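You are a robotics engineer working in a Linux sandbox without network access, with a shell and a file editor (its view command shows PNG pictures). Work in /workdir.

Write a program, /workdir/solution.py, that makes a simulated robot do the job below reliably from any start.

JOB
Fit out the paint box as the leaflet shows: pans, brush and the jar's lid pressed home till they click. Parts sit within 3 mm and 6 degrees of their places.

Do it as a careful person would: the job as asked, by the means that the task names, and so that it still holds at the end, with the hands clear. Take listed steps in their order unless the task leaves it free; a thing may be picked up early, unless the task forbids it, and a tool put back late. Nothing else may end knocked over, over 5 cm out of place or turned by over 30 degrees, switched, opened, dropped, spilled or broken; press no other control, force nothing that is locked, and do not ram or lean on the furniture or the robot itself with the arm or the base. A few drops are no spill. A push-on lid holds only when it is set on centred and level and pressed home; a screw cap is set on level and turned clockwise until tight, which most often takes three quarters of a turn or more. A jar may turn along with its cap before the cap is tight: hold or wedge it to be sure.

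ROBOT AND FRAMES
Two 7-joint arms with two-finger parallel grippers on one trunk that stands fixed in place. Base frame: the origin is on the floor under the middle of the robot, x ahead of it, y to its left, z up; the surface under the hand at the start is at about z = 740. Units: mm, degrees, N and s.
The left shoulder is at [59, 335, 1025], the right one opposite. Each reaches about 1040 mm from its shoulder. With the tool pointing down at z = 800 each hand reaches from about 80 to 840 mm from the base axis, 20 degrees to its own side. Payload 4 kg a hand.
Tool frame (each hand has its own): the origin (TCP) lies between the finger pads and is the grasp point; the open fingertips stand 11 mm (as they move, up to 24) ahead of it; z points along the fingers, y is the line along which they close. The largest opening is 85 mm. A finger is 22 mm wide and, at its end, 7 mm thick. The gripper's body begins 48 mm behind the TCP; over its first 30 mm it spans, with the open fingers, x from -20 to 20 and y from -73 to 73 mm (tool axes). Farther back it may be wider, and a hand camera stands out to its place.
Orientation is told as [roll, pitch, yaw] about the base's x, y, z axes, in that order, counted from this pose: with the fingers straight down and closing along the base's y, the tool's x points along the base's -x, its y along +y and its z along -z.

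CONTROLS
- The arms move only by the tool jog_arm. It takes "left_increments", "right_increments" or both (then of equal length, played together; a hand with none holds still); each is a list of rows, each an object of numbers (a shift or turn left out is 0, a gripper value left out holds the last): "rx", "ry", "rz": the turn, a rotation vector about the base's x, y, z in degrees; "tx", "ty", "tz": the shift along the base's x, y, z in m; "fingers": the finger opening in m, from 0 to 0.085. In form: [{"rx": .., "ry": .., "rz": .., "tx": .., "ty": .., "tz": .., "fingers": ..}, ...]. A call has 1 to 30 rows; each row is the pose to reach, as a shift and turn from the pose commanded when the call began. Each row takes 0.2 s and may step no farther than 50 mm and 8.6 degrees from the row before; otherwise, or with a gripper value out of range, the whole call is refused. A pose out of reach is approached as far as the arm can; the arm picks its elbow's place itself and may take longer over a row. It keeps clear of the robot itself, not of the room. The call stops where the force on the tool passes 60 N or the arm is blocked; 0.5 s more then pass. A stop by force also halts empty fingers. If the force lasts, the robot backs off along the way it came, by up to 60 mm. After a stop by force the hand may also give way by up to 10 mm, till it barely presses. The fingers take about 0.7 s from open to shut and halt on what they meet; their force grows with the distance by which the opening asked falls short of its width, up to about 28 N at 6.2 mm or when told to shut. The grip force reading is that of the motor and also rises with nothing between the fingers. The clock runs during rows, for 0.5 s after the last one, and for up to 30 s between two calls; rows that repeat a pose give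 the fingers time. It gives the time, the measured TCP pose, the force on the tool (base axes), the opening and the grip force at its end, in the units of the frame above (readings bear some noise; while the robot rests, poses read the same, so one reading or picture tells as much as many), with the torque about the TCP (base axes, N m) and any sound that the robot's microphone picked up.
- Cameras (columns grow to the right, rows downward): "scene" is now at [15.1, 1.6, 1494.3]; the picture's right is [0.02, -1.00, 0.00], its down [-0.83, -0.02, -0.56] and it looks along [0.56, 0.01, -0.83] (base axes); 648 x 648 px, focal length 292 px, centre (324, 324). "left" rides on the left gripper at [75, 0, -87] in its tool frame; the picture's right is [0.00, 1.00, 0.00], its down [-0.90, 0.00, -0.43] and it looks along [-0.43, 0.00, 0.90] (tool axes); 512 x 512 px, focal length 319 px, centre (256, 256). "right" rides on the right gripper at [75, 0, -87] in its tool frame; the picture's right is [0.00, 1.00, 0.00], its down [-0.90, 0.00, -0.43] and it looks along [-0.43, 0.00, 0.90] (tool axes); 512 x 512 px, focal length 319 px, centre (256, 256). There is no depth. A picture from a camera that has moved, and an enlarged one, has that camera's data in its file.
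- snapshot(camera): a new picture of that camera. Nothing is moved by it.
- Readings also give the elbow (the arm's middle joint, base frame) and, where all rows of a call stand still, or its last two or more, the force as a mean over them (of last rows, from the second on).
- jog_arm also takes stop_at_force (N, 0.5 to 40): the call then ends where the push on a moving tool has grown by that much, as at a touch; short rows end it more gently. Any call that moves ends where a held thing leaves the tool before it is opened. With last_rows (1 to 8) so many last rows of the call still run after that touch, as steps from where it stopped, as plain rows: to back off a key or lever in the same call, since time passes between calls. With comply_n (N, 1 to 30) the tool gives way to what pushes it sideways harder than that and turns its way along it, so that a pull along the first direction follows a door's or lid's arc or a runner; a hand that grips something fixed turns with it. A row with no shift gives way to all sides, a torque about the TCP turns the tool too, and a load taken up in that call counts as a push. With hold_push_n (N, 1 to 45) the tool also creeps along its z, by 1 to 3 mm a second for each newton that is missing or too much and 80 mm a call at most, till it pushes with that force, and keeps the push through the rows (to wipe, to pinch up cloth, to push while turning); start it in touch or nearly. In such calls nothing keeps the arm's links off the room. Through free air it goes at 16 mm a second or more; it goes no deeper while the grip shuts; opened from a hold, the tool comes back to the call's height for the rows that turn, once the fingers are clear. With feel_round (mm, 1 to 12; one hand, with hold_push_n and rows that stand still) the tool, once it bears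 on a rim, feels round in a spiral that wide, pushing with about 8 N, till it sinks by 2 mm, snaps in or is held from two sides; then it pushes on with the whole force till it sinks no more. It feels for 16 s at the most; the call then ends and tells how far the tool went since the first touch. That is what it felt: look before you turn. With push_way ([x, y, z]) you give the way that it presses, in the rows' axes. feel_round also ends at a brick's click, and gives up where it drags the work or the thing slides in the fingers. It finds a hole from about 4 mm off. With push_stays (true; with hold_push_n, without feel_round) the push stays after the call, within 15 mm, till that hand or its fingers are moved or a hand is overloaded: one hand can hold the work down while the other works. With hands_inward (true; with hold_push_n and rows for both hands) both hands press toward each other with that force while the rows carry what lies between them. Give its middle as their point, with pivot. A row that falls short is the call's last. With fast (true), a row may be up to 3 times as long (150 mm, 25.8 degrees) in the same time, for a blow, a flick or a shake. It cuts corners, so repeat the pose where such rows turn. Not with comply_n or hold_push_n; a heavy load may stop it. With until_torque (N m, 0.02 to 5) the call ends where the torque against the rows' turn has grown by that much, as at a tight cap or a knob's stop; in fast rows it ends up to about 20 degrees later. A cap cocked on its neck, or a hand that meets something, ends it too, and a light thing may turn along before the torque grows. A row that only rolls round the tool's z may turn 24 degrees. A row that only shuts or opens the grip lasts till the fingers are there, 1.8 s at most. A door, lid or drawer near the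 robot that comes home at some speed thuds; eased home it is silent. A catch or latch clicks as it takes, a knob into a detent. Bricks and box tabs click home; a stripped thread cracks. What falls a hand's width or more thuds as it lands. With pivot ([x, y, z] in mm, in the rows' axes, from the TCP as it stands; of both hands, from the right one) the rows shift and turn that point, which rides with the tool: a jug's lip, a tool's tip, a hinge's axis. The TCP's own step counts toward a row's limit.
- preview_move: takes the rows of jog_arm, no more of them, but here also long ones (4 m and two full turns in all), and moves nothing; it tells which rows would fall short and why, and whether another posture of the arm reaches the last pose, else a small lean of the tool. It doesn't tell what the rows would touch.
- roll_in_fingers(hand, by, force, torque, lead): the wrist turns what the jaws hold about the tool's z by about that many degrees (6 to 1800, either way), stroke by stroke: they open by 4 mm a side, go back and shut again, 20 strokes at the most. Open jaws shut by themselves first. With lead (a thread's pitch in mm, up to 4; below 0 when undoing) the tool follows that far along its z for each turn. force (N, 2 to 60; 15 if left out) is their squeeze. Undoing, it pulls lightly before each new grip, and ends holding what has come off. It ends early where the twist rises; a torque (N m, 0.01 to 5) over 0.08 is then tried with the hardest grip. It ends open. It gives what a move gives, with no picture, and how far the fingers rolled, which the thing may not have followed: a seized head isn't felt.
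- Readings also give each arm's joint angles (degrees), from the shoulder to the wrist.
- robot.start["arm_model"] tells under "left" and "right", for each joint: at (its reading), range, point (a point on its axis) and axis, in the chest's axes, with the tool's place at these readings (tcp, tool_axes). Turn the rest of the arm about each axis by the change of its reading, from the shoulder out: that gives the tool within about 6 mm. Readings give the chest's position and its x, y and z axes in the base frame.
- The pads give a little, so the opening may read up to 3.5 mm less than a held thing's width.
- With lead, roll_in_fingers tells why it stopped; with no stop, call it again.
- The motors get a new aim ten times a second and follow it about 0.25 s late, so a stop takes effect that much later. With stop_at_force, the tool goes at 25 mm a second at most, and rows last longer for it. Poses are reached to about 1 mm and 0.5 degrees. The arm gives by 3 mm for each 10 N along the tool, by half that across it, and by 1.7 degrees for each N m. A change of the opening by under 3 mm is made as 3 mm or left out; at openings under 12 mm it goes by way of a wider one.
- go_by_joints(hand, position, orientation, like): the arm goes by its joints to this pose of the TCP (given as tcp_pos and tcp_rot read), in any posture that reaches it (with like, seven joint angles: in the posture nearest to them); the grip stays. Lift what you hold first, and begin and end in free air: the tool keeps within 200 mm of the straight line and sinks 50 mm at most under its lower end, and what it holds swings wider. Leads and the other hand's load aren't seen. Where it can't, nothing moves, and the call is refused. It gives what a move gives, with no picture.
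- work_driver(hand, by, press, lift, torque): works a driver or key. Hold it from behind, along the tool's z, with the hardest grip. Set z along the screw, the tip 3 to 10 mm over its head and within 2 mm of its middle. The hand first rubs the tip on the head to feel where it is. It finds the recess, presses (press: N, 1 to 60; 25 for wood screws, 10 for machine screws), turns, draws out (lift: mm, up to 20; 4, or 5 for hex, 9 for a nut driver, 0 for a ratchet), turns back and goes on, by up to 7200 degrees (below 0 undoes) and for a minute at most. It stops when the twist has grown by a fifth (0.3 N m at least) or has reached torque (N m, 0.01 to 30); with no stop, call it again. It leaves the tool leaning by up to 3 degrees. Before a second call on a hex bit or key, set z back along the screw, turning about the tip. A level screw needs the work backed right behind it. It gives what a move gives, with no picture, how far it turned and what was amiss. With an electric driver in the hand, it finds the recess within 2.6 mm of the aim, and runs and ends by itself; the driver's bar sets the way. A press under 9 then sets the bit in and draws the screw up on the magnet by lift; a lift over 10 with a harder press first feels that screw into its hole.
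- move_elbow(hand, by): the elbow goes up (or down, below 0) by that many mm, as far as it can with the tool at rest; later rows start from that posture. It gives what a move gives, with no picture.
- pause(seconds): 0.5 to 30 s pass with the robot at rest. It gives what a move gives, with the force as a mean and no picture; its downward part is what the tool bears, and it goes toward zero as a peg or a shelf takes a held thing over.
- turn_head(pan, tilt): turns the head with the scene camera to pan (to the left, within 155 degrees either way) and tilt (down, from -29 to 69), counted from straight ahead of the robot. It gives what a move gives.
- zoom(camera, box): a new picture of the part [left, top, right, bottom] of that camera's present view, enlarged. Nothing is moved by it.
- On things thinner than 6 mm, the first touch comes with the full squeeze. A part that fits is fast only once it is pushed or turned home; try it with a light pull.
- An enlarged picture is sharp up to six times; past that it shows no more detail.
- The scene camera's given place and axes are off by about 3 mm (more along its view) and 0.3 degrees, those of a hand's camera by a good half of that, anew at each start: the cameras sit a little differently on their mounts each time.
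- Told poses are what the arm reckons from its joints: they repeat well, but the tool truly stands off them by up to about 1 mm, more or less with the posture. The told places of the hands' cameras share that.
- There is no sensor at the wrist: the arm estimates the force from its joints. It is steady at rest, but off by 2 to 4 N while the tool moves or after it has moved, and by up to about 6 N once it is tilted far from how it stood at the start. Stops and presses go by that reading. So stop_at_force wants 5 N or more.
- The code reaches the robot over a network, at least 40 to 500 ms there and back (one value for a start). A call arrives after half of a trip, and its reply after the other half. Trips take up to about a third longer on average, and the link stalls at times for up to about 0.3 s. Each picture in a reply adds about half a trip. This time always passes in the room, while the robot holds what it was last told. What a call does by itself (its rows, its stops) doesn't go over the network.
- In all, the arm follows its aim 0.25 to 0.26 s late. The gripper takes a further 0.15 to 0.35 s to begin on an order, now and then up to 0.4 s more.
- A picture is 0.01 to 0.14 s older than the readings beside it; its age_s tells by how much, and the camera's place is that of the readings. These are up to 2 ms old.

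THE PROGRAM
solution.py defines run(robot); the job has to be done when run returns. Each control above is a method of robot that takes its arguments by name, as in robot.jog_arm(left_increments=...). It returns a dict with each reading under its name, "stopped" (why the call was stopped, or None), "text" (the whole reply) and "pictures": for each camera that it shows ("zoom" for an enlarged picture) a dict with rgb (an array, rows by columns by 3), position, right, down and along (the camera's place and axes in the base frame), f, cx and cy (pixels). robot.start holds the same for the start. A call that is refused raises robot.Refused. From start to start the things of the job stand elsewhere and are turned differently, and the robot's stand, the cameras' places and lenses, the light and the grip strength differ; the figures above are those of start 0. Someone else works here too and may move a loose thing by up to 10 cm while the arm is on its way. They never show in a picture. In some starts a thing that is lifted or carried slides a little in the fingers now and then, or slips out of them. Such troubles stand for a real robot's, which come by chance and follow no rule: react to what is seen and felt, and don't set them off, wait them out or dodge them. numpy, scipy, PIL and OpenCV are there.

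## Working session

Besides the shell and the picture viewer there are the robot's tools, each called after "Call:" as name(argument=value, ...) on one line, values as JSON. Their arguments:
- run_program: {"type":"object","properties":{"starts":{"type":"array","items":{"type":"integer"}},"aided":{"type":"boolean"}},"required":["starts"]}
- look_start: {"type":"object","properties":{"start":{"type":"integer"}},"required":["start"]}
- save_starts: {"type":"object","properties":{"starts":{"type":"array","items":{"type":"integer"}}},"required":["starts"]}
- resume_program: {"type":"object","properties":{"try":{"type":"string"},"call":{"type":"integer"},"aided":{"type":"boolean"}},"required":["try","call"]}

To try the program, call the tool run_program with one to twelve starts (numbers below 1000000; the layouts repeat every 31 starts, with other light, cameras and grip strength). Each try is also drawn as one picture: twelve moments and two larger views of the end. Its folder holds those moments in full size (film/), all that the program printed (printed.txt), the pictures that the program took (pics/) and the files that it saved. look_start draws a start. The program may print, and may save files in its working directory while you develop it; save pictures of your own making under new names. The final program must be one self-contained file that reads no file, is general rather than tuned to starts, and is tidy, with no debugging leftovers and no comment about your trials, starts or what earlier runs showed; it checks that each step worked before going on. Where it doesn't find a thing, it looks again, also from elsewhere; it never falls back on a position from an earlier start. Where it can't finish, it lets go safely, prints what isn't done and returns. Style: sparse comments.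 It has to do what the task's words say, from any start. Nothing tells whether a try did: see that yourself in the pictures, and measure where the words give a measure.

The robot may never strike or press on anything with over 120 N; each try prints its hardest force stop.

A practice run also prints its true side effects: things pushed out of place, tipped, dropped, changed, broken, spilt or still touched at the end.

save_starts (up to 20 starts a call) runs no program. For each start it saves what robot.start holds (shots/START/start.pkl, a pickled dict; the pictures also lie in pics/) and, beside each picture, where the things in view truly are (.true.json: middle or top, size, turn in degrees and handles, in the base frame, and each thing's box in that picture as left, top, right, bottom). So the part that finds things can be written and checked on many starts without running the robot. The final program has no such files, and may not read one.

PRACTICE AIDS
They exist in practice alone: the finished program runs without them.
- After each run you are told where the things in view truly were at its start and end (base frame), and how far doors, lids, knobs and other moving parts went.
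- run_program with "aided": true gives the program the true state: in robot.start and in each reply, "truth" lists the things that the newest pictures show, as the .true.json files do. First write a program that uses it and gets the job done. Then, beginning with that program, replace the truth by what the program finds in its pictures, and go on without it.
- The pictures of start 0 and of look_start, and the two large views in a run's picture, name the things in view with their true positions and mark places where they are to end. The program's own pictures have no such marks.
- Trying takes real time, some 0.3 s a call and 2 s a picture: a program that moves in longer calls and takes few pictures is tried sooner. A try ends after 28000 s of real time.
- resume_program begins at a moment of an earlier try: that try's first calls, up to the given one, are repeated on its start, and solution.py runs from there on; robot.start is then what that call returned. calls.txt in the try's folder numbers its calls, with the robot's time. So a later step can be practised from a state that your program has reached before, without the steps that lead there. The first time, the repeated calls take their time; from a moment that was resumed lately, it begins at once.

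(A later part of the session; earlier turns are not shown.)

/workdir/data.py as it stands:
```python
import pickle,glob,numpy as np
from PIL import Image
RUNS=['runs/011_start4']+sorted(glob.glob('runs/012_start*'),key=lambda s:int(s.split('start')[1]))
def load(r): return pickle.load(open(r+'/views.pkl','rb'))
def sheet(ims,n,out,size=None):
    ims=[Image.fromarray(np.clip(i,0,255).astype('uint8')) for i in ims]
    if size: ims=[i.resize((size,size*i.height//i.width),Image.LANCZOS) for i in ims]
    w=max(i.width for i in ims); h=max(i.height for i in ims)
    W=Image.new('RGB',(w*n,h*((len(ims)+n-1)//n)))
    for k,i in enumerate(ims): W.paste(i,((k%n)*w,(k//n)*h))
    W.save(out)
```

```bash
cd /workdir; ls; wc -l src/*.py dbg.py dev.py; cat src/a_geom.py src/b_vision.py
```

```text
base.py
boxfits.pkl
build.py
calbox.py
calpart.py
collect.py
data.py
dbg.py
dev.py
dump.py
fitbox.py
lay.py
mont.py
pics
q.pkl
runs
shots
solution.py
src
start0
t1.py
t10.py
t2.py
t3.py
t4.py
t5.py
t6.py
t7.py
t8.py
t9.py
tab.py
tri.py
v
  110 src/a_geom.py
  158 src/b_vision.py
  150 src/c_models.py
  174 src/d_find.py
  188 src/e_arm.py
  384 src/f_job.py
   71 dbg.py
   24 dev.py
 1259 total
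"""Fits out the paint box as its leaflet shows. Lengths are in mm, angles in degrees."""
import itertools
import math
from contextlib import suppress
from dataclasses import dataclass
from functools import cache, cached_property

import cv2
import numpy as np
from scipy import ndimage
from scipy.optimize import least_squares
from scipy.spatial.transform import Rotation


# ---------------------------------------------------------------- geometry

def shift(x=0.0, y=0.0, z=0.0):
    pose = np.eye(4)
    pose[:3, 3] = x, y, z
    return pose


def twist(v):
    """The pose for a shift v[:3] and a rotation vector v[3:]."""
    pose = shift(*v[:3])
    pose[:3, :3] = Rotation.from_rotvec(v[3:], degrees=True).as_matrix()
    return pose


def untwist(pose):
    return np.r_[pose[:3, 3], Rotation.from_matrix(pose[:3, :3]).as_rotvec(degrees=True)]


def turn(x=0.0, y=0.0, z=0.0):
    return twist([0, 0, 0, x, y, z])


def apply(pose, points):
    return np.asarray(points, float) @ pose[:3, :3].T + pose[:3, 3]


def yaw_of(pose):
    return math.degrees(math.atan2(pose[1, 0] - pose[0, 1], pose[0, 0] + pose[1, 1]))


def tilt_of(pose):
    return math.degrees(math.acos(min(1.0, pose[2, 2])))


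def level(pose):
    return shift(*pose[:3, 3]) @ turn(z=yaw_of(pose))


def wrap(angle, period=360):
    return (angle + period / 2) % period - period / 2


def apart(a, b):
    return norm(a[:2, 3] - b[:2, 3])


inv, norm = np.linalg.inv, np.linalg.norm


@dataclass
class Solid:
    """A cuboid that spans low to high in the frame of pose."""
    pose: np.ndarray
    low: tuple
    high: tuple

    def moved(self, pose):
        return Solid(pose @ self.pose, self.low, self.high)

    @cached_property
    def bounds(self):
        corners = apply(self.pose, list(itertools.product(*zip(self.low, self.high))))
        return corners.min(0), corners.max(0)

    def skin(self, gap):
        axes = [np.linspace(a, b, math.ceil((b - a) / gap) + 1) for a, b in zip(self.low, self.high)]
        points = np.stack(np.meshgrid(*axes), -1).reshape(-1, 3)
        return apply(self.pose, points[((points == self.low) | (points == self.high)).any(1)])

    def distance(self, points):
        local = apply(inv(self.pose), points)
        out = np.maximum(self.low - local, local - self.high)
        return norm(out.clip(0), axis=-1) + out.max(-1).clip(None, 0)

    def hides(self, points, eye, margin):
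        back = inv(self.pose)
        local = apply(back, points)
        way = apply(back, eye) - local + 1e-9
        a, b = (np.subtract(self.low, margin) - local) / way, (np.add(self.high, margin) - local) / way
        return np.minimum(a, b).max(1).clip(0) < np.maximum(a, b).min(1).clip(None, 1)


def cuboid(xs, ys, zs):
    low, high = zip(sorted(xs), sorted(ys), sorted(zs))
    return Solid(np.eye(4), low, high)




def clearance(points, solids, enough=20.0):
    low, high, least = points.min(0) - enough, points.max(0) + enough, enough
    for solid in solids:
        if (solid.bounds[0] < high).all() and (solid.bounds[1] > low).all():
            least = min(least, solid.distance(points).min())
    return least
# ---------------------------------------------------------------- pictures and edge fitting

class Trouble(Exception):
    """A step didn't work."""


class NotSeen(Trouble):
    pass


class View:
    def __init__(self, picture, mount=np.eye(4), white=1.0):
        self.rgb = (picture["rgb"] / white).astype(np.float32)
        self.told = shift(*picture["position"])
        axes = np.column_stack([picture[k] for k in ("right", "down", "along")])
        self.told[:3, :3] = Rotation.from_matrix(axes).as_matrix()
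        self.pose = self.told @ mount
        self.eye = self.pose[:3, 3]
        self.f, self.centre = picture["f"], np.array([picture["cx"], picture["cy"]]) - 0.5

    def project(self, points):
        local = apply(inv(self.pose), points)
        return local[..., :2] / local[..., 2:].clip(1) * self.f + self.centre

    def onto(self, pixels, plane):
        """Where pixels lie in the xy plane of a frame, in that frame."""
        camera = inv(plane) @ self.pose
        rays = np.insert((np.asarray(pixels, float) - self.centre) / self.f, 2, 1, axis=-1) @ camera[:3, :3].T
        return camera[:3, 3] - rays * camera[2, 3] / rays[..., 2:]

    def inside(self, pixels, margin=2):
        return ((pixels > margin) & (pixels < len(self.rgb) - 1 - margin)).all(-1)

    def sample(self, pixels):
        x, y = np.float32(pixels[..., 0]), np.float32(pixels[..., 1])
        return cv2.remap(self.rgb, x, y, cv2.INTER_LINEAR, borderMode=cv2.BORDER_REPLICATE)


GREY, BLUE, PAINT = (1 / 3, 1 / 3, 1 / 3), (0, 0, 1), (0, 0, 0)
UP = (0, 0, 1)
ANY = (0, 0, 0)


def edge(a, b, faces=UP, inner=ANY, tint=GREY, gap=1.5):
    """Samples of a straight edge, as rows of point, direction, faces, inner and tint.

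    The edge shows where the direction `faces` points to the camera. Its signal is tint . rgb,
    which is higher on the side of `inner`, or changes either way if that is ANY.
    """
    a, b = np.array(a, float), np.array(b, float)
    count = max(2, int(norm(b - a) / gap))
    return np.array([[a + (b - a) * t, (b - a) / norm(b - a), faces, inner, tint]
                     for t in (np.arange(count) + 0.5) / count])


def ring(radius, z, y=0.0, faces=None, sign=0, tint=GREY, count=60):
    rows = []
    for a in np.arange(count) * 2 * math.pi / count:
        out = np.array([math.cos(a), math.sin(a), 0])
        rows.append([radius * out + (0, y, z), np.cross(UP, out), UP if faces is None else faces * out,
                     -sign * out, tint])
    return np.array(rows)


def outline(hx, hy, z, faces=None, sign=0, tint=GREY, corner=3.0, gap=1.5):
    """The four sides of a rectangle; faces is 1 or -1 for sides that show from without or within."""
    rows = []
    for out, far, half in (((1, 0, 0), hx, hy), ((-1, 0, 0), hx, hy), ((0, 1, 0), hy, hx), ((0, -1, 0), hy, hx)):
        out = np.array(out, float)
        middle, along = far * out + (0, 0, z), np.cross(UP, out) * (half - corner)
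        rows.append(edge(middle - along, middle + along, UP if faces is None else faces * out, -sign * out, tint, gap))
    return np.concatenate(rows)


def carried(edges, pose):
    edges = edges.copy()
    edges[:, :4] = edges[:, :4] @ pose[:3, :3].T
    edges[:, 0] += pose[:3, 3]
    return edges


class EdgeScan:
    """The picture's gradients across those edges of a model that show at a pose."""

    def __init__(self, view, edges, pose, solids, blockers, span):
        eye = apply(inv(pose), view.eye)
        edges = edges[((eye - edges[:, 0]) * edges[:, 2]).sum(1) > 0]
        edges = edges[view.inside(view.project(apply(pose, edges[:, 0])), 4)]
        for solid in solids:
            edges = edges[~solid.hides(edges[:, 0], eye, -0.3)]
        for solid in blockers:
            edges = edges[~solid.hides(apply(pose, edges[:, 0]), view.eye, 1.5)]
        if len(edges) < 20:
            raise NotSeen("too few edges show")
        self.points, along, _, inner, tint = edges.transpose(1, 0, 2)
        self.pixels = view.project(apply(pose, self.points))

        def motion(step):
            return view.project(apply(pose, self.points + step)) - self.pixels

        tangent = motion(0.1 * along)
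        tangent /= norm(tangent, axis=1, keepdims=True)
        self.normal = tangent[:, ::-1] * (1, -1)
        self.jacobian = np.column_stack([(motion(apply(twist(0.01 * e), self.points) - self.points) * self.normal).sum(1)
                                         for e in np.eye(6)]) * 100
        self.scale = view.f / np.median(norm(self.points - eye, axis=1))
        self.offsets = np.arange(-(reach := math.ceil(span * self.scale) + 4), reach + 0.1, 0.5)
        line = self.pixels[:, None] + self.normal[:, None] * self.offsets[:, None]
        rgb = sum(view.sample(line + k * tangent[:, None]) for k in (-1.5, 0, 1.5)) / 3
        slope = 2 * ndimage.gaussian_filter1d((rgb * tint[:, None]).sum(2), 2, order=1, mode="nearest")
        slope /= ndimage.uniform_filter1d(rgb.mean(2), 17) + 15
        sign = np.sign((motion(0.1 * inner) * self.normal).sum(1))[:, None] * inner.any(1)[:, None]
        self.slope = np.where(sign == 0, abs(slope), (sign * slope).clip(0))

    def search(self, steps):
        """The twist among steps that lays most of the model on edges, and its score."""
        some = np.linspace(0, len(self.slope) - 1, min(160, len(self.slope))).astype(int)
        strength = self.slope[some] / (self.slope[some] + 0.03)
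        strength = ndimage.maximum_filter1d(strength, 1 + 2 * round(0.8 * self.scale))
        scores = np.zeros(len(steps))
        for row, jacobian in zip(strength, self.jacobian[some]):
            scores += row.take((steps @ (2 * jacobian) + (0.5 - 2 * self.offsets[0])).astype(int), mode="clip")
        return steps[scores.argmax()], scores.max() / len(some)

    def nearest(self, width):
        """Each sample's offset to the likeliest edge within about width pixels, and its weight."""
        left, mid, right = self.slope[:, :-2], self.slope[:, 1:-1], self.slope[:, 2:]
        likely = (mid > left) * (mid >= right) * mid / (mid + 0.1) * np.exp(-0.5 * (self.offsets[1:-1] / width) ** 2)
        rows, best = np.arange(len(mid)), likely.argmax(1)
        a, b, c = left[rows, best], mid[rows, best], right[rows, best]
        offset = self.offsets[best + 1] + (0.25 * (a - c) / (a - 2 * b + c - 1e-9)).clip(-0.5, 0.5)
        return offset, (likely.max(1) > 1e-3) * b ** 2 / (b ** 2 + 0.015 ** 2)


def grid(*reaches):
    """Twists on a grid, from (reach, step) for each of the six freedoms or 0 for a fixed one."""
    axes = [np.arange(-r[0], r[0] + 1e-6, r[1]) if r else [0.0] for r in reaches]
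    return np.stack(np.meshgrid(*axes), -1).reshape(-1, 6)


def refine(view, edges, pose, sigma, solids=(), blockers=(), prior=None, spans=(1.5, 1.0, 0.6, 0.4, 0.3)):
    """Fits a model's edges to a picture; gives the pose and the share of them that were found."""
    prior = pose if prior is None else prior
    stiffness = np.diag(1 / np.square(sigma))
    for span in spans:
        scan = EdgeScan(view, edges, pose, solids, blockers, 2 * span)
        width = max(span * scan.scale, 1.2)
        offset, weight = scan.nearest(width)
        away, step = untwist(inv(prior) @ pose), np.zeros(6)
        for soft in np.geomspace(2 * width, max(0.7, 0.4 * width), 6):
            w = weight / (1 + ((offset - scan.jacobian @ step) / soft) ** 2) ** 2 * min(1, 60 / len(weight))
            a = scan.jacobian.T * w
            step = np.linalg.solve(a @ scan.jacobian + stiffness, a @ offset - stiffness @ away)
        pose = pose @ twist(step)
    miss = (offset - scan.jacobian @ step) / max(0.9, 0.22 * scan.scale)
    return pose, np.mean((weight > 0.3) / (1 + miss ** 4))
```

```bash
cd /workdir; cat src/c_models.py src/d_find.py
```

```text
# ---------------------------------------------------------------- the things of the job

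# The box's frame: origin under its middle, x towards the row of cells, y to the first cell.
BOARD_Z, TABLE_Z = 746.0, 740.0
FLOOR = 4.0
CELLS = [(42.1, (3.5 - i) * 32.8) for i in range(8)]
JAR_POCKET, DISH_POCKET = (-25.5, -94.3), (-15.5, 61.6)
CLIPS = [(-56.0, 6.0), (-56.0, 70.0)]


def box_model():
    edges, solids = [], [cuboid((-72, 72), (-138, 138), (0, FLOOR))]

    def wall(xs, ys, top, sides, bright=1):
        solid = cuboid(xs, ys, (0, top))
        solids.append(solid)
        low, high = np.array(solid.low), np.array(solid.high)
        across = int(np.argmin((high - low)[:2]))
        inset = 2 * np.eye(3)[1 - across]
        for side in sides:
            a, b = low + inset, high - inset
            a[across] = b[across] = (high if side > 0 else low)[across]
            out = side * np.eye(3)[across]
            edges.append(edge((*a[:2], top), (*b[:2], top), UP if bright > 0 else -out, -bright * out, gap=4))
            edges.append(edge((*a[:2], 5), (*b[:2], 5), out, out, gap=4))

    for x, y in CELLS:
        wall((x - 26.9, x - 22.94), (y - 14.5, y + 14.5), 10, (-1, 1))
        wall((x + 22.94, x + 26.9), (y - 14.5, y + 14.5), 10, (-1,))
    for i in range(9):
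        y = (i - 4) * 32.8
        wall((19.2, 65), (y - 1.93, y + 1.93), 10, (1,) if i == 0 else (-1,) if i == 8 else (-1, 1))
    for (x, y), hx, hy, top in ((JAR_POCKET, 21.35, 21.35, 14.3), (DISH_POCKET, 24.5, 60.3, 10.1)):
        for s in (-1, 1):
            wall((x - hx, x + hx), (y + s * hy, y + s * (hy + 2.9)), top, (-1, 1))
            for t in (-1, 1):
                wall((x + t * hx, x + t * (hx + 2.9)), (y + s * 12, y + s * (hy + 2.9)), top, (-1, 1))
    wall((-72, -68.8), (-135, 135), 8.2, (1,), -1)
    for s in (-1, 1):
        wall((-68, 14), (s * 134.9, s * 138), 8.2, (-s,), -1)
    solids += [cuboid((x - 6, x + 6), (y - 3, y + 3), (0, 14)) for x, y in CLIPS]
    return np.concatenate(edges), solids


BOX_EDGES, BOX_SOLIDS = box_model()
BOARD = cuboid((-180, 140), (-380, 380), (-6, 0))
BRUSH_RESTS = [cuboid((-116, -96), (y - 5, y + 5), (0, 13)) for y in (-228, -292)]

# The leaflet's frame: origin amid the row of pans in its view from above, on the leaning sheet.
SWATCH_PITCH, SWATCH_HEIGHT = 14.6, 55.5
LEAFLET = Solid(turn(y=28.8), (-3, -78, -65), (40, 348, 243))
SHEET = apply(LEAFLET.pose, [(0, -75, -62), (0, 345, -62), (0, 345, 240), (0, -75, 240)])
LEAFLET_EDGES = np.concatenate([edge(a, b, (-1, 0, 1), SHEET.mean(0) - (a + b) / 2, BLUE, 10)
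                                for a, b in zip(SHEET, np.roll(SHEET, 1, 0))])


@dataclass(eq=False)
class Kind:
    """A sort of part. Its origin is on top of the gripped body; in the box the fingers close along its x."""
    edges: np.ndarray
    solids: list
    patch: tuple  # half sizes of the face that it is spotted by, and the gap to the background
    search: np.ndarray  # twists tried on a rough pose
    sigma: tuple  # how far a fit may stray from it
    height: float  # of the origin over the foot
    symmetry: float  # the least turn that leaves it alike
    widths: tuple  # along x and, if it can be held so, along y
    dip: float  # how far under the origin the fingertips go
    sink: float  # from first meeting its place to home
    clicks: bool
    core: tuple = ()  # solids that hide its own edges


def painted(edges, hue):
    """Lets the edges that are marked PAINT respond to this hue."""
    edges = edges.copy()
    if hue is not None:
        colour = cv2.cvtColor(np.float32([[[hue, 1, 1]]]), cv2.COLOR_HSV2RGB)[0, 0]
        edges[~edges[:, 4].any(1), 4] = (colour - colour.mean()) / norm(colour - colour.mean())
    return edges


def brush_edges():
    rows = [edge((-1.2, 80, 0), (1.2, 80, 0), UP, (0, -1, 0), PAINT, 0.3)]
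    profile = [(79, 1.7), (60, 2.75), (50, 3.1), (40, 3.3), (20, 3.4), (-38, 3.4)]
    for s in (-1, 1):
        rows += [edge((s * r0, y0, 0), (s * r1, y1, 0), UP, (-s, 0, 0), PAINT, 3)
                 for (y0, r0), (y1, r1) in zip(profile, profile[1:])]
        rows.append(edge((s * 3.2, -42, 0), (s * 3.1, -60, 0), UP, (-s, 0, 0), BLUE, 3))
    rows.append(edge((-1.5, -40, 3.2), (1.5, -40, 3.2), UP, (0, 1, 0), PAINT, 0.35))
    rows.append(edge((-1.5, -61.7, 2.9), (1.5, -61.7, 2.9), UP, (0, 1, 0), BLUE, 0.35))
    return np.concatenate(rows)


PAN = Kind(
    edges=np.concatenate([outline(21.2, 12.72, 0, 1, 1, PAINT), outline(20.95, 12.47, -0.97, -1, 1, PAINT),
                          outline(22.5, 13.97, -0.05, -1, 1, BLUE, gap=2), outline(22.4, 13.9, 0, 1, 1, gap=2),
                          outline(21.3, 12.73, -14, 1, gap=3)]),
    solids=[cuboid((-22.5, 22.5), (-14, 14), (-14, 0))], patch=(19, 10.5, 4),
    search=grid((6, 1), (6, 1), (6, 6), 0, 0, (12, 3)), sigma=(9, 9, 6, 10, 10, 12),
    height=14, symmetry=180, widths=(45, 28), dip=7, sink=6, clicks=True)
BRUSH = Kind(
    edges=brush_edges(), solids=[cuboid((-3.5, 3.5), (-80, 80), (-3.5, 3.5))], patch=(2.5, 55, 3),
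    search=grid((4, 0.7), (10, 1), (6, 3), 0, 0, (4, 0.5)), sigma=(5, 8, 4, 1, 0.01, 5),
    height=3.5, symmetry=360, widths=(7,), dip=2.3, sink=6, clicks=True)
DISH = Kind(
    edges=np.concatenate([outline(23.95, 60, 0, -1, 1, BLUE, gap=3), outline(23.65, 59.7, 0, 1, 1, gap=3),
                          outline(23.65, 59.65, -16, 1, gap=4), *(ring(17.43, 0, y, count=36) for y in (-38, 0, 38))]),
    solids=[cuboid((-24, 24), (-60, 60), (-16, 0))], patch=(21, 56, 6),
    search=grid((7.5, 1.25), (7.5, 1.25), (6, 3), 0, 0, (4, 1)), sigma=(6, 6, 6, 5, 5, 5),
    height=16, symmetry=180, widths=(48,), dip=7.5, sink=6, clicks=False)
JAR = Kind(
    edges=np.concatenate([ring(11.96, 10.07, sign=-1), ring(14.1, 10.07, count=30), outline(21, 21, 0, -1, gap=2),
                          outline(20.4, 20.4, 0.27, 1, 1, gap=2), outline(20.6, 20.6, -28, 1, corner=5, gap=3)]),
    solids=[cuboid((-21, 21), (-21, 21), (-28, 0)), cuboid((-11, 11), (-11, 11), (0, 10))], patch=(17, 17, 20),
    search=grid((12, 1.2), (12, 1.2), (6, 3), 0, 0, (9, 3)), sigma=(6, 6, 6, 4, 4, 8),
    height=28, symmetry=90, widths=(42,), dip=13, sink=10, clicks=False,
    core=(cuboid((-19, 19), (-19, 19), (-27, -1)), cuboid((-10, 10), (-10, 10), (-1, 9))))
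LID = Kind(
    edges=np.concatenate([ring(18, -0.3, faces=-1, sign=1, tint=BLUE, count=80),
                          ring(18.05, 0.1, faces=1, sign=1, count=80), ring(17.95, -12.8, faces=1)]),
    solids=[cuboid((-x, x), (-y, y), (-12.8, 0)) for x, y in ((17.5, 9), (14, 14), (9, 17.5))], patch=(12, 12, 8),
    search=grid((7, 1), (7, 1), (6, 3), 0, 0, 0), sigma=(6, 6, 6, 10, 10, 0.01),
    height=12.8, symmetry=15, widths=(36,), dip=9, sink=8, clicks=True)
BRUSH_HUE, JAR_HUE = 358, 203


@dataclass(eq=False)
class Part:
    name: str
    kind: Kind
    home: np.ndarray  # in the box's frame
    hue: float = None
    pose: np.ndarray = None
    seated: bool = False

    def solids(self, pose=None):
        pose = self.pose if pose is None else pose
        return [] if pose is None else [solid.moved(pose) for solid in self.kind.solids]


def parts_in_order(hues):
    pans = [Part(f"pan {i + 1}", PAN, shift(*cell, FLOOR + PAN.height), hue)
            for i, (cell, hue) in enumerate(zip(CELLS, hues))]
    return pans + [Part("brush", BRUSH, shift(*np.mean(CLIPS, axis=0), 9.3), BRUSH_HUE),
                   Part("mixing dish", DISH, shift(*DISH_POCKET, FLOOR + DISH.height)),
                   Part("jar", JAR, shift(*JAR_POCKET, FLOOR + JAR.height), JAR_HUE),
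                   Part("lid", LID, shift(*JAR_POCKET, 44))]


# ---------------------------------------------------------------- finding things

class Plan:
    """A picture laid flat on the level plane through a point; what blockers hide is blank."""

    def __init__(self, view, middle, reach, blockers=(), step=2.0):
        self.step = step
        span = np.arange(-reach, reach, step)
        self.points = np.stack(np.meshgrid(span, span, [0.0], indexing="ij"), -1)[:, :, 0] + middle
        pixels = view.project(self.points)
        self.shown = view.inside(pixels)
        for solid in blockers:
            self.shown[self.shown] = ~solid.hides(self.points[self.shown], view.eye, 1)
        if not self.shown.any():
            raise NotSeen("the place is out of view")
        self.rgb = view.sample(pixels)
        self.hue, self.saturation, _ = cv2.split(cv2.cvtColor(self.rgb, cv2.COLOR_RGB2HSV))

    def likeness(self, hue):
        if hue is None:
            light = np.log(self.rgb[..., 2] + 10)
            return np.where(self.shown, light, np.median(light[self.shown]))
        return self.shown * self.saturation * np.exp(-0.5 * (wrap(self.hue - hue) / 9) ** 2)

    def match(self, signal, groups, yaws, count=3):
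        """The poses, best first, at which the first group of rectangles outshines each other group."""
        size = len(signal)

        def mean(image, x, y, hx, hy):
            blurred = cv2.blur(image, (2 * int(hy / self.step) + 1, 2 * int(hx / self.step) + 1))
            return np.roll(blurred, (-round(x / self.step), -round(y / self.step)), (0, 1))

        scores = []
        for yaw in yaws:
            m = cv2.getRotationMatrix2D((size / 2, size / 2), -float(yaw), 1)
            turned = cv2.warpAffine(np.float32(signal), m, (size, size), borderMode=cv2.BORDER_REPLICATE)
            means = [sum(mean(turned, *rectangle) for rectangle in group) / len(group) for group in groups]
            scores.append(cv2.warpAffine(means[0] - np.max(means[1:], axis=0), m, (size, size),
                                         flags=cv2.WARP_INVERSE_MAP | cv2.INTER_LINEAR))
        best = np.max(scores, axis=0) * self.shown
        peaks = np.argwhere((best == ndimage.maximum_filter(best, round(40 / self.step))) & (best > 0.08))
        peaks = sorted(map(tuple, peaks), key=lambda p: -best[p])[:count]
        return [(shift(*self.points[p]) @ turn(z=yaws[np.argmax([s[p] for s in scores])]), best[p]) for p in peaks]

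    def patches(self, hue, hx, hy, gap):
        sides = [[side] for s in (-1, 1) for side in ((s * (hx + gap + 3), 0, 3, hy), (0, s * (hy + gap + 3), hx, 3))]
        yaws = np.linspace(0, 180, round(max(hx, hy) ** 0.5 * 6), endpoint=False) if hx != hy else [0, 45]
        return self.match(self.likeness(hue), [[(0, 0, hx, hy)]] + sides, yaws)


def fit_box(view, guess, blockers, reach, sigma=(5, 5, 5, 1, 1, 1)):
    steps = grid((reach, 1), (reach, 1), (min(reach, 6), 1.5), 0, 0, (min(reach / 3, 3), 0.5))
    step, _ = EdgeScan(view, BOX_EDGES, guess, BOX_SOLIDS, blockers, reach + 8).search(steps)
    pose, share = refine(view, BOX_EDGES, guess @ twist(step), sigma, BOX_SOLIDS, blockers, guess)
    if share < 0.45:
        raise NotSeen("the box doesn't show")
    return pose, share


def find_box(view, middle):
    fits = []
    for guess, _ in Plan(view, (*middle, BOARD_Z + 8), 600, step=4).patches(None, 62, 128, 8):
        for flip in (0, 180):
            with suppress(NotSeen):
                fits.append(fit_box(view, guess @ shift(z=-8) @ turn(z=flip), (), 12))
    if not fits:
        raise NotSeen("the box isn't found")
    return max(fits, key=lambda fit: fit[1])[0]


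def white_of(view, box):
    """The colour of the box's bare floor, scaled to a mean of one."""
    pixels = view.project(apply(box, list(itertools.product(range(-55, 10, 8), range(-60, -8, 8), [FLOOR]))))
    if not view.inside(pixels).any():
        raise NotSeen("the box's floor is out of view")
    colour = np.median(view.sample(pixels[view.inside(pixels)][None])[0], axis=0)
    return colour / colour.mean()


def read_leaflet(view, box):
    """Finds the leaflet by the row of pans in its view from above; gives its pose and their hues."""
    middles = (3.5 - np.arange(8)) * SWATCH_PITCH
    groups = [[(0, y, 7, 4) for y in middles], [(0, y + SWATCH_PITCH / 2, 7, 1) for y in middles],
              [(24, 0, 3, 55)], [(-24, 0, 3, 55)]]
    plan = Plan(view, (*apply(box, (190, 0, 0))[:2], TABLE_Z + SWATCH_HEIGHT), 400, step=1.4)
    for row, _ in plan.match(plan.saturation * plan.shown, groups, yaw_of(box) + np.arange(-12, 13, 2)):
        spots = apply(row, [[(x, y + dy, 0) for x in range(-6, 7, 2) for dy in (-2, 0, 2)] for y in middles])
        colours = np.median(view.sample(view.project(spots)), axis=1)
        hues, saturation, _ = cv2.cvtColor(colours[None], cv2.COLOR_RGB2HSV)[0].T
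        if saturation.min() > 0.3 and np.sort(abs(wrap(hues - hues[:, None])))[:, 1].min() > 12:
            scan = EdgeScan(view, LEAFLET_EDGES, row, (), (), 60)
            step, _ = scan.search(grid((12, 2), (12, 2), 0, 0, 0, (9, 0.5)))
            return refine(view, LEAFLET_EDGES, row @ twist(step), (9, 9, 3, 0.2, 1, 3), spans=(6, 3, 2))[0], hues.tolist()
    raise NotSeen("the leaflet can't be read")


def fit_part(view, part, guess, blockers, sigma):
    """Fits a lying part's pose near a guess; gives it and the share of its edges that were found."""
    kind, edges = part.kind, painted(part.kind.edges, part.hue)
    pose = guess @ twist(EdgeScan(view, edges, guess, kind.core, blockers, 16).search(kind.search)[0])
    if kind is PAN:
        paint = edges[~kind.edges[:, 4].any(1)]
        pose, _ = refine(view, paint, pose, sigma, (), blockers, spans=(4, 2.5, 1.5, 1))
        return refine(view, edges, pose, sigma, (), blockers, guess, spans=(0.8, 0.5, 0.4, 0.3))
    return refine(view, edges, pose, sigma, kind.core, blockers, guess, spans=(2.5, 1.5, 1.0, 0.6, 0.4, 0.3))


def best_fit(view, part, guesses, blockers, sigma):
    best = None, 0.0
    for guess in guesses:
        with suppress(NotSeen):
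            best = max(best, fit_part(view, part, guess, blockers, sigma), key=lambda fit: fit[1])
        if best[1] > 0.85:
            break
    return best


def find_part(view, part, middle, reach, blockers):
    """Where a part lies, taken as level, and a score for that."""
    kind, found = part.kind, []
    plan = Plan(view, (*middle, BOARD_Z + (9 if kind is BRUSH else kind.height - 1)), reach, blockers)
    for spot, score in plan.patches(part.hue, *kind.patch):
        if kind is BRUSH:
            guesses = [spot @ turn(z=a) @ shift(y=-y) for y in (10, 25) for a in (0, 180)]
        else:
            guesses = [spot @ turn(z=a) for a in (range(0, 90, 18) if kind is JAR else [0])]
        pose, share = best_fit(view, part, guesses, blockers, np.minimum(kind.sigma, (20, 20, 1, 1, 1, 20)))
        if pose is not None:
            found.append((score * (share ** 2 if part.hue is None else (1 + share) / 2), pose))
    score, pose = max(found, key=lambda item: item[0], default=(0, None))
    if score < 0.17:
        raise NotSeen(f"{part.name} isn't seen")
    return pose, score


def fit_closely(view, part, rough, blockers):
    """A part's pose in all six freedoms, from an enlarged picture."""
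    tilts = [turn()] + [turn(z=a) @ turn(x=13) @ turn(z=-a) for a in range(0, 360, 60) if part.kind is not BRUSH]
    return best_fit(view, part, [rough @ tilt for tilt in tilts], blockers, part.kind.sigma)


def fit_held(view, part, hand, load, blockers):
    """A held part's pose in the hand. It can only slide and swivel between the pads."""
    edges = carried(painted(part.kind.edges, part.hue), load)
    core = [solid.moved(load) for solid in part.kind.core]
    best = None, 0.0
    for swivel in (0, -12, 12, -24, 24):
        with suppress(NotSeen):
            guess = hand @ shift(z=-15) @ turn(y=swivel) @ shift(z=15)
            scan = EdgeScan(view, edges, guess, core, blockers, 16)
            pose = guess @ twist(scan.search(grid((8, 0.8), (0.8, 0.8), (6, 1), 0, (6, 2), (1, 1)))[0])
            fit = refine(view, edges, pose, (5, 0.7, 5, 1, 6, 1), core, blockers, hand)
            best = max(best, fit, key=lambda fit: fit[1])
        if best[1] > 0.8:
            break
    if best[1] < 0.5:
        raise NotSeen(f"{part.name} doesn't show in the hand")
    return inv(hand) @ best[0] @ load, best[1]


def mount_from(sightings):
    """A hand camera's mounting error and the box's pose, from (view, the box as fitted in it)."""
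    def misfit(v):
        box = shift(v[6], v[7], BOARD_Z) @ turn(z=v[8])
        errors = [untwist(inv(box) @ view.told @ twist(v[:6]) @ inv(view.pose) @ seen) for view, seen in sightings]
        return np.r_[np.ravel(np.divide(errors, (0.4, 0.4, 0.4, 0.1, 0.1, 0.1))), v[:6] / (1.5, 1.5, 2, 0.2, 0.2, 0.2)]

    first = sightings[0][1]
    v = least_squares(misfit, np.r_[np.zeros(6), first[:2, 3], yaw_of(first)]).x
    if abs(misfit(v)).max() > 5:
        raise NotSeen("the views of the box disagree")
    return twist(v[:6]), shift(v[6], v[7], BOARD_Z) @ turn(z=v[8])
```

```bash
cd /workdir; cat src/e_arm.py; cat dbg.py build.py
```

```text
# ---------------------------------------------------------------- the robot

# A hand's frame: origin at the TCP, z back along the fingers, y the way they close, the camera towards -x.
WRIST = 309.5
REACH = 720.0
PAD = 11.0
HAND_CAMERA = cuboid((-92, -45), (-24, 24), (72, 115))


def fingertip(opening):
    return 11 + 57.15 * (math.sqrt(1 - (opening / 114.3 - 0.0932) ** 2) - 0.7598)


def hand_solids(opening):
    tip, half = -fingertip(opening), opening / 2
    solids = [cuboid((-20, 20), (-73, 73), (48, 78)), cuboid((-45, 45), (-50, 50), (78, 200))]
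    for s in (-1, 1):
        solids += [cuboid((-PAD, PAD), (s * half, s * (half + 7.5)), (tip, tip + 20)),
                   cuboid((-14, 14), (s * half, s * (half + 17)), (tip + 20, tip + 38)),
                   cuboid((-20, 20), (s * (half - 5), s * (half + 31)), (tip + 38, 48))]
    return solids


@cache
def hand_points(opening):
    return np.concatenate([solid.skin(5 if solid.low[2] < -5 else 20) for solid in hand_solids(opening) + [HAND_CAMERA]])


@dataclass
class Grip:
    pose: np.ndarray  # of the hand in the part's frame
    width: float
    lean: float
    fits_box: bool


@cache
def grips(kind):
    """The ways to hold a kind of part, with the hand leaning about the line along which it closes."""
    found = []
    for across, width in enumerate(kind.widths):
        for yaw, lean in itertools.product(np.arange(0, 360, min(kind.symmetry, 180)), range(-32, 33, 4)):
            slope = math.tan(math.radians(abs(lean)))
            if kind.dip < 9 * slope:
                continue
            # The patch where pad and part overlap is centred on the part.
            length = min(2 * PAD, kind.dip / (slope + 1e-9))
            rest = kind.dip - length * slope
            side, corner = math.copysign(1, lean), length * (kind.dip + 2 * rest) / (3 * (kind.dip + rest))
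            pose = (turn(z=yaw + 90 * (1 - across)) @ shift(side * corner, 0, -kind.dip) @ turn(y=lean)
                    @ shift(-side * PAD, 0, fingertip(width)))
            found.append(Grip(pose, width, lean, not across and abs(lean) <= 20))
    return found


class Link:
    """The robot's controls and its newest readings."""

    def __init__(self, robot):
        self.robot, self.readings, self.clicks = robot, dict(robot.start), 0

    def call(self, control, **arguments):
        try:
            reply = getattr(self.robot, control)(**arguments)
        except self.robot.Refused as why:
            raise Trouble(f"{control} was refused: {why}") from None
        self.readings.update(reply)
        self.clicks += any(word in str(reply.get("heard")) for word in ("snap", "click"))
        return reply


class Camera:
    def __init__(self, link, name):
        self.link, self.name, self.mount, self.white = link, name, np.eye(4), 1.0
        self.whole = View(link.robot.start["pictures"][name])

    def snapshot(self):
        self.whole = View(self.link.call("snapshot", camera=self.name)["pictures"][self.name], self.mount, self.white)
        return self.whole

    def zoom(self, points):
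        """An enlarged picture that holds these points; the camera must stand as in self.whole."""
        pixels, full = self.whole.project(points), len(self.whole.rgb)
        size = int(np.clip(np.ptp(pixels, axis=0).max(), full / 5, full))
        left, top = (int(u) for u in ((pixels.min(0) + pixels.max(0) - size) / 2).clip(0, full - size))
        reply = self.link.call("zoom", camera=self.name, box=[left, top, left + size, top + size])
        return View(reply["pictures"]["zoom"], self.mount, self.white)


class Arm:
    def __init__(self, link, side):
        self.link, self.side, self.sign = link, side, 1 if side == "left" else -1
        self.shoulder = np.add(link.readings["chest position"], (59, self.sign * 335, 0))
        self.rest = shift(420, self.sign * 500, 950) @ turn(z=self.sign * 90)
        self.camera = Camera(link, side)
        self.lens = inv(self.pose) @ self.camera.whole.told
        self.held, self.load = None, None  # the part in the fingers and its pose in the hand

    def reading(self, name):
        return self.link.readings[f"{self.side}_{name}"]

    @property
    def pose(self):
        pose = shift(*self.reading("tcp_pos"))
        pose[:3, :3] = Rotation.from_euler("xyz", self.reading("tcp_rot"), degrees=True).as_matrix()
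        return pose

    def solids(self):
        return [solid.moved(self.pose) for solid in hand_solids(self.reading("opening"))]

    def zoom(self, points):
        self.camera.whole.pose = self.pose @ self.lens
        return self.camera.zoom(points)

    def yaw(self, pose):
        """A pose's yaw, counted the way round that the last joint can turn."""
        return self.sign * ((self.sign * yaw_of(pose) + 40) % 360 - 40)

    def strain(self, pose, reach=REACH):
        """How near the arm is to its limits at a pose; infinite beyond them."""
        wrist = pose[:3, 3] + WRIST * pose[:3, 2] - self.shoulder
        length = norm(wrist)
        roll = self.sign * (self.yaw(pose) - math.degrees(math.atan2(wrist[1], wrist[0])))
        if not (300 < length < reach and 15 < roll < 260 and pose[2, 2] > 0.72):
            return math.inf
        return max(0, length - 700) / 4 + max(0, abs(roll - 135) - 80) / 8

    def aimed(self, point, yaw, height):
        """A pose over a point, leaning towards the shoulder as far as it must to reach."""
        way = point[:2] - self.shoulder[:2]
        axis = np.array([way[1], -way[0]]) / norm(way)
        for lean in range(0, 44, 4):
            pose = shift(*point) @ turn(*(lean * axis)) @ turn(z=yaw) @ shift(z=height)
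            if self.strain(pose, REACH - 10) < math.inf:
                return pose
        raise Trouble(f"the {self.side} hand can't look there")

    def between(self, start, goal, step):
        """Poses from start to goal, at most step mm and 7 degrees apart."""
        a, b = (np.r_[untwist(p @ turn(z=-self.yaw(p))), self.yaw(p)] for p in (start, goal))
        count = math.ceil(max(norm((b - a)[:3]) / step, (norm((b - a)[3:6]) + abs(b[6] - a[6])) / 7, 1))
        return [twist(v[:6]) @ turn(z=v[6]) for v in np.linspace(a, b, count + 1)[1:]]

    def jog(self, poses, opening=None, **options):
        start, rows = self.pose, []
        for pose in poses:
            step = np.r_[(pose - start)[:3, 3] / 1000, untwist(pose @ inv(start))[3:]]
            rows.append(dict(zip(("tx", "ty", "tz", "rx", "ry", "rz"), step.tolist())))
            if opening is not None:
                rows[-1]["fingers"] = opening / 1000
        reply = self.link.call("jog_arm", **{f"{self.side}_increments": rows}, **options)
        if self.held and self.reading("opening") < min(self.held.kind.widths) - 4.5:
            self.held.pose, self.held = self.pose @ self.load, None
            raise Trouble("the part slipped out of the fingers")
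        return reply["stopped"]

    def move(self, *goals, opening=None):
        """Goes through free air by way of these poses."""
        poses = []
        for start, goal in zip((self.pose, *goals), goals):
            poses += self.between(start, goal, 35) + [goal]
        for first in range(0, len(poses) - 1, 22):
            some = poses[:-1][first:first + 22]
            stopped = self.jog(some, opening)
            if stopped or norm((self.pose - some[-1])[:3, 3]) > 12:
                raise Trouble(f"the {self.side} arm didn't get there ({stopped or 'out of reach'})")

    def settle(self, goal):
        for _ in range(4):
            self.move(goal)
            if norm(untwist(inv(goal) @ self.pose) * (1, 1, 0.3, 0.3, 0.3, 0.5)) < 0.25:
                break

    def feel(self, goal, force, step=1.5):
        """Goes towards a pose till the push has grown by force; tells whether it did."""
        start = self.pose
        step = max(step, norm((goal - start)[:3, 3]) / 28)
        return bool(self.jog(self.between(start, goal, step), stop_at_force=force))

    def fingers(self, opening):
        self.jog([self.pose], opening)

    def straighten(self):
        """Takes the resting pose, in the posture that the reach checks assume."""
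        self.link.call("go_by_joints", hand=self.side, position=self.rest[:3, 3].tolist(),
                       orientation=[0, 0, self.sign * 90], like=[-40, 20, -20, 103, 8, 59, 107])


# ---- debug hooks (not part of the final file)
import pickle as _pk, time as _tm, traceback as _tb
np.set_printoptions(precision=2, suppress=True, linewidth=200)
_LOG = open("log.txt", "w", buffering=1); _N = [0]; _J = []; _REC = []
def _log(*a): print(*a, file=_LOG)
_call = Link.call
def _dcall(self, control, **k):
    r = _call(self, control, **k); _N[0] += 1
    if control == "jog_arm":
        h = "left" if "left_increments" in k else "right"; o = {a: b for a, b in k.items() if "incr" not in a}
        extra = [l[:200] for l in r["text"].split("\n") if not l.startswith(("left_", "right_", "chest", "head", "t:", h + " joints", "stopped"))]
        _log(f"  #{_N[0]} t{r['t']:.0f} {h[0]} n{len(k[h + '_increments'])}", o or "", r[h + "_tcp_pos"], r[h + "_tcp_rot"], "F", r[h + "_force"], "op", r[h + "_opening"], str(r["stopped"])[:60] if r["stopped"] else "", extra or "")
    elif control == "go_by_joints": _log(f"  #{_N[0]}", control, r[k["hand"] + "_joint angles"], r[k["hand"] + "_tcp_pos"], r["stopped"])
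    else: _log(f"  #{_N[0]}", control, k, r.get("heard") or "")
    return r
Link.call = _dcall
def _truth(part, pose):
    T = _J[0].link.readings.get("truth") or []
    nm = {"brush": "travel brush", "jar": "water jar", "lid": "jar lid", "mixing dish": "mixing dish"}.get(part.name, "paint pan")
    c = apply(pose, [0, 0, {"brush": 0, "jar": -8.5}.get(part.name, -part.kind.height / 2)])
    T = [t for t in T if t["name"] == nm]
    if not T: return ""
    t = min(T, key=lambda t: norm(c - t["centre"])); return f"truth {t['centre']} y{t['yaw']} t{t['tilt']} err {c - t['centre']}"
def _wrapf(name, show):
    f = globals()[name]
    def g(*a, **k):
        t0 = _tm.time()
        try: r = f(*a, **k)
        except Trouble as e:
            _log(" ", name, "!!", e); _REC.append((_N[0], name, a, None)); raise
        _log(" ", name, show(a, r), f"{_tm.time() - t0:.1f}s")
        if name in ("fit_held", "fit_box", "fit_closely"): _REC.append((_N[0], name, a, r))
        return r
    globals()[name] = g
_wrapf("fit_box", lambda a, r: (untwist(r[0]), round(float(r[1]), 2)))
_wrapf("find_part", lambda a, r: f"{a[1].name} {untwist(r[0])} s{r[1]:.2f}")
_wrapf("fit_closely", lambda a, r: f"{a[1].name} {None if r[0] is None else untwist(r[0])} q{r[1]:.2f} " + (_truth(a[1], r[0]) if r[0] is not None else ""))
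_wrapf("fit_held", lambda a, r: f"{a[1].name} slip {untwist(r[0] @ inv(a[3]))} q{r[1]:.2f} " + _truth(a[1], a[2] @ r[0]))
_wrapf("mount_from", lambda a, r: (untwist(r[0]), untwist(r[1])))
def _wrapm(name, show=None):
    f = getattr(Job, name)
    def g(self, *a, **k):
        if not _J: _J.append(self)
        if not show: _log(name, [getattr(x, "name", getattr(x, "side", "")) for x in a])
        t0 = _tm.time()
        try: r = f(self, *a, **k)
        except Trouble as e: _log(" ", name, "!!", e); raise
        if show: _log(" ", name, show(self, a, r), f"{_tm.time() - t0:.1f}s")
        return r
    setattr(Job, name, g)
for _n in ("begin", "survey", "take", "insert", "set_down", "recover"): _wrapm(_n)
_wrapm("plan", lambda s, a, r: f"{r.arm.side} lean {r.grip.lean} w{r.grip.width} op{r.opening} yaw {r.arm.yaw(a[0].pose @ r.grip.pose):.0f} spot {None if r.spot is None else untwist(r.spot)[[0, 1, 5]]}")
_wrapm("miss", lambda s, a, r: f"{a[0].name} {r}")
_settle = Arm.settle
def _dsettle(self, goal):
    _settle(self, goal); _log("  settle", untwist(goal)[:3], "err", untwist(self.pose @ inv(goal))[3:], (self.pose - goal)[:3, 3])
Arm.settle = _dsettle
_run = run
def run(robot):
    try: _run(robot)
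    except Exception: _tb.print_exc(); _log(_tb.format_exc()); print(_tb.format_exc()[-1500:])
    def plain(x):
        if isinstance(x, View): return dict(view=1, rgb=np.float16(x.rgb) if 0 else np.uint8((x.rgb * 0.8).clip(0, 255)), told=x.told, pose=x.pose, f=x.f, centre=x.centre)
        if isinstance(x, Part): return dict(part=x.name, hue=x.hue)
        if isinstance(x, Solid): return dict(solid=(x.pose, x.low, x.high))
        if isinstance(x, (list, tuple)): return [plain(y) for y in x]
        return x
    _pk.dump(plain(_REC), open("rec.pkl", "wb"))
    print("calls", _N[0], "t", _J[0].link.readings["t"] if _J else 0)
import glob,sys
s=''.join(open(f).read() for f in sorted(glob.glob('/workdir/src/[a-z]_*.py')))
for f in sys.argv[1:]: s+=open(f).read()
compile(s,'solution.py','exec');open('/workdir/solution.py','w').write(s);print(len(s.splitlines()),'lines')
```

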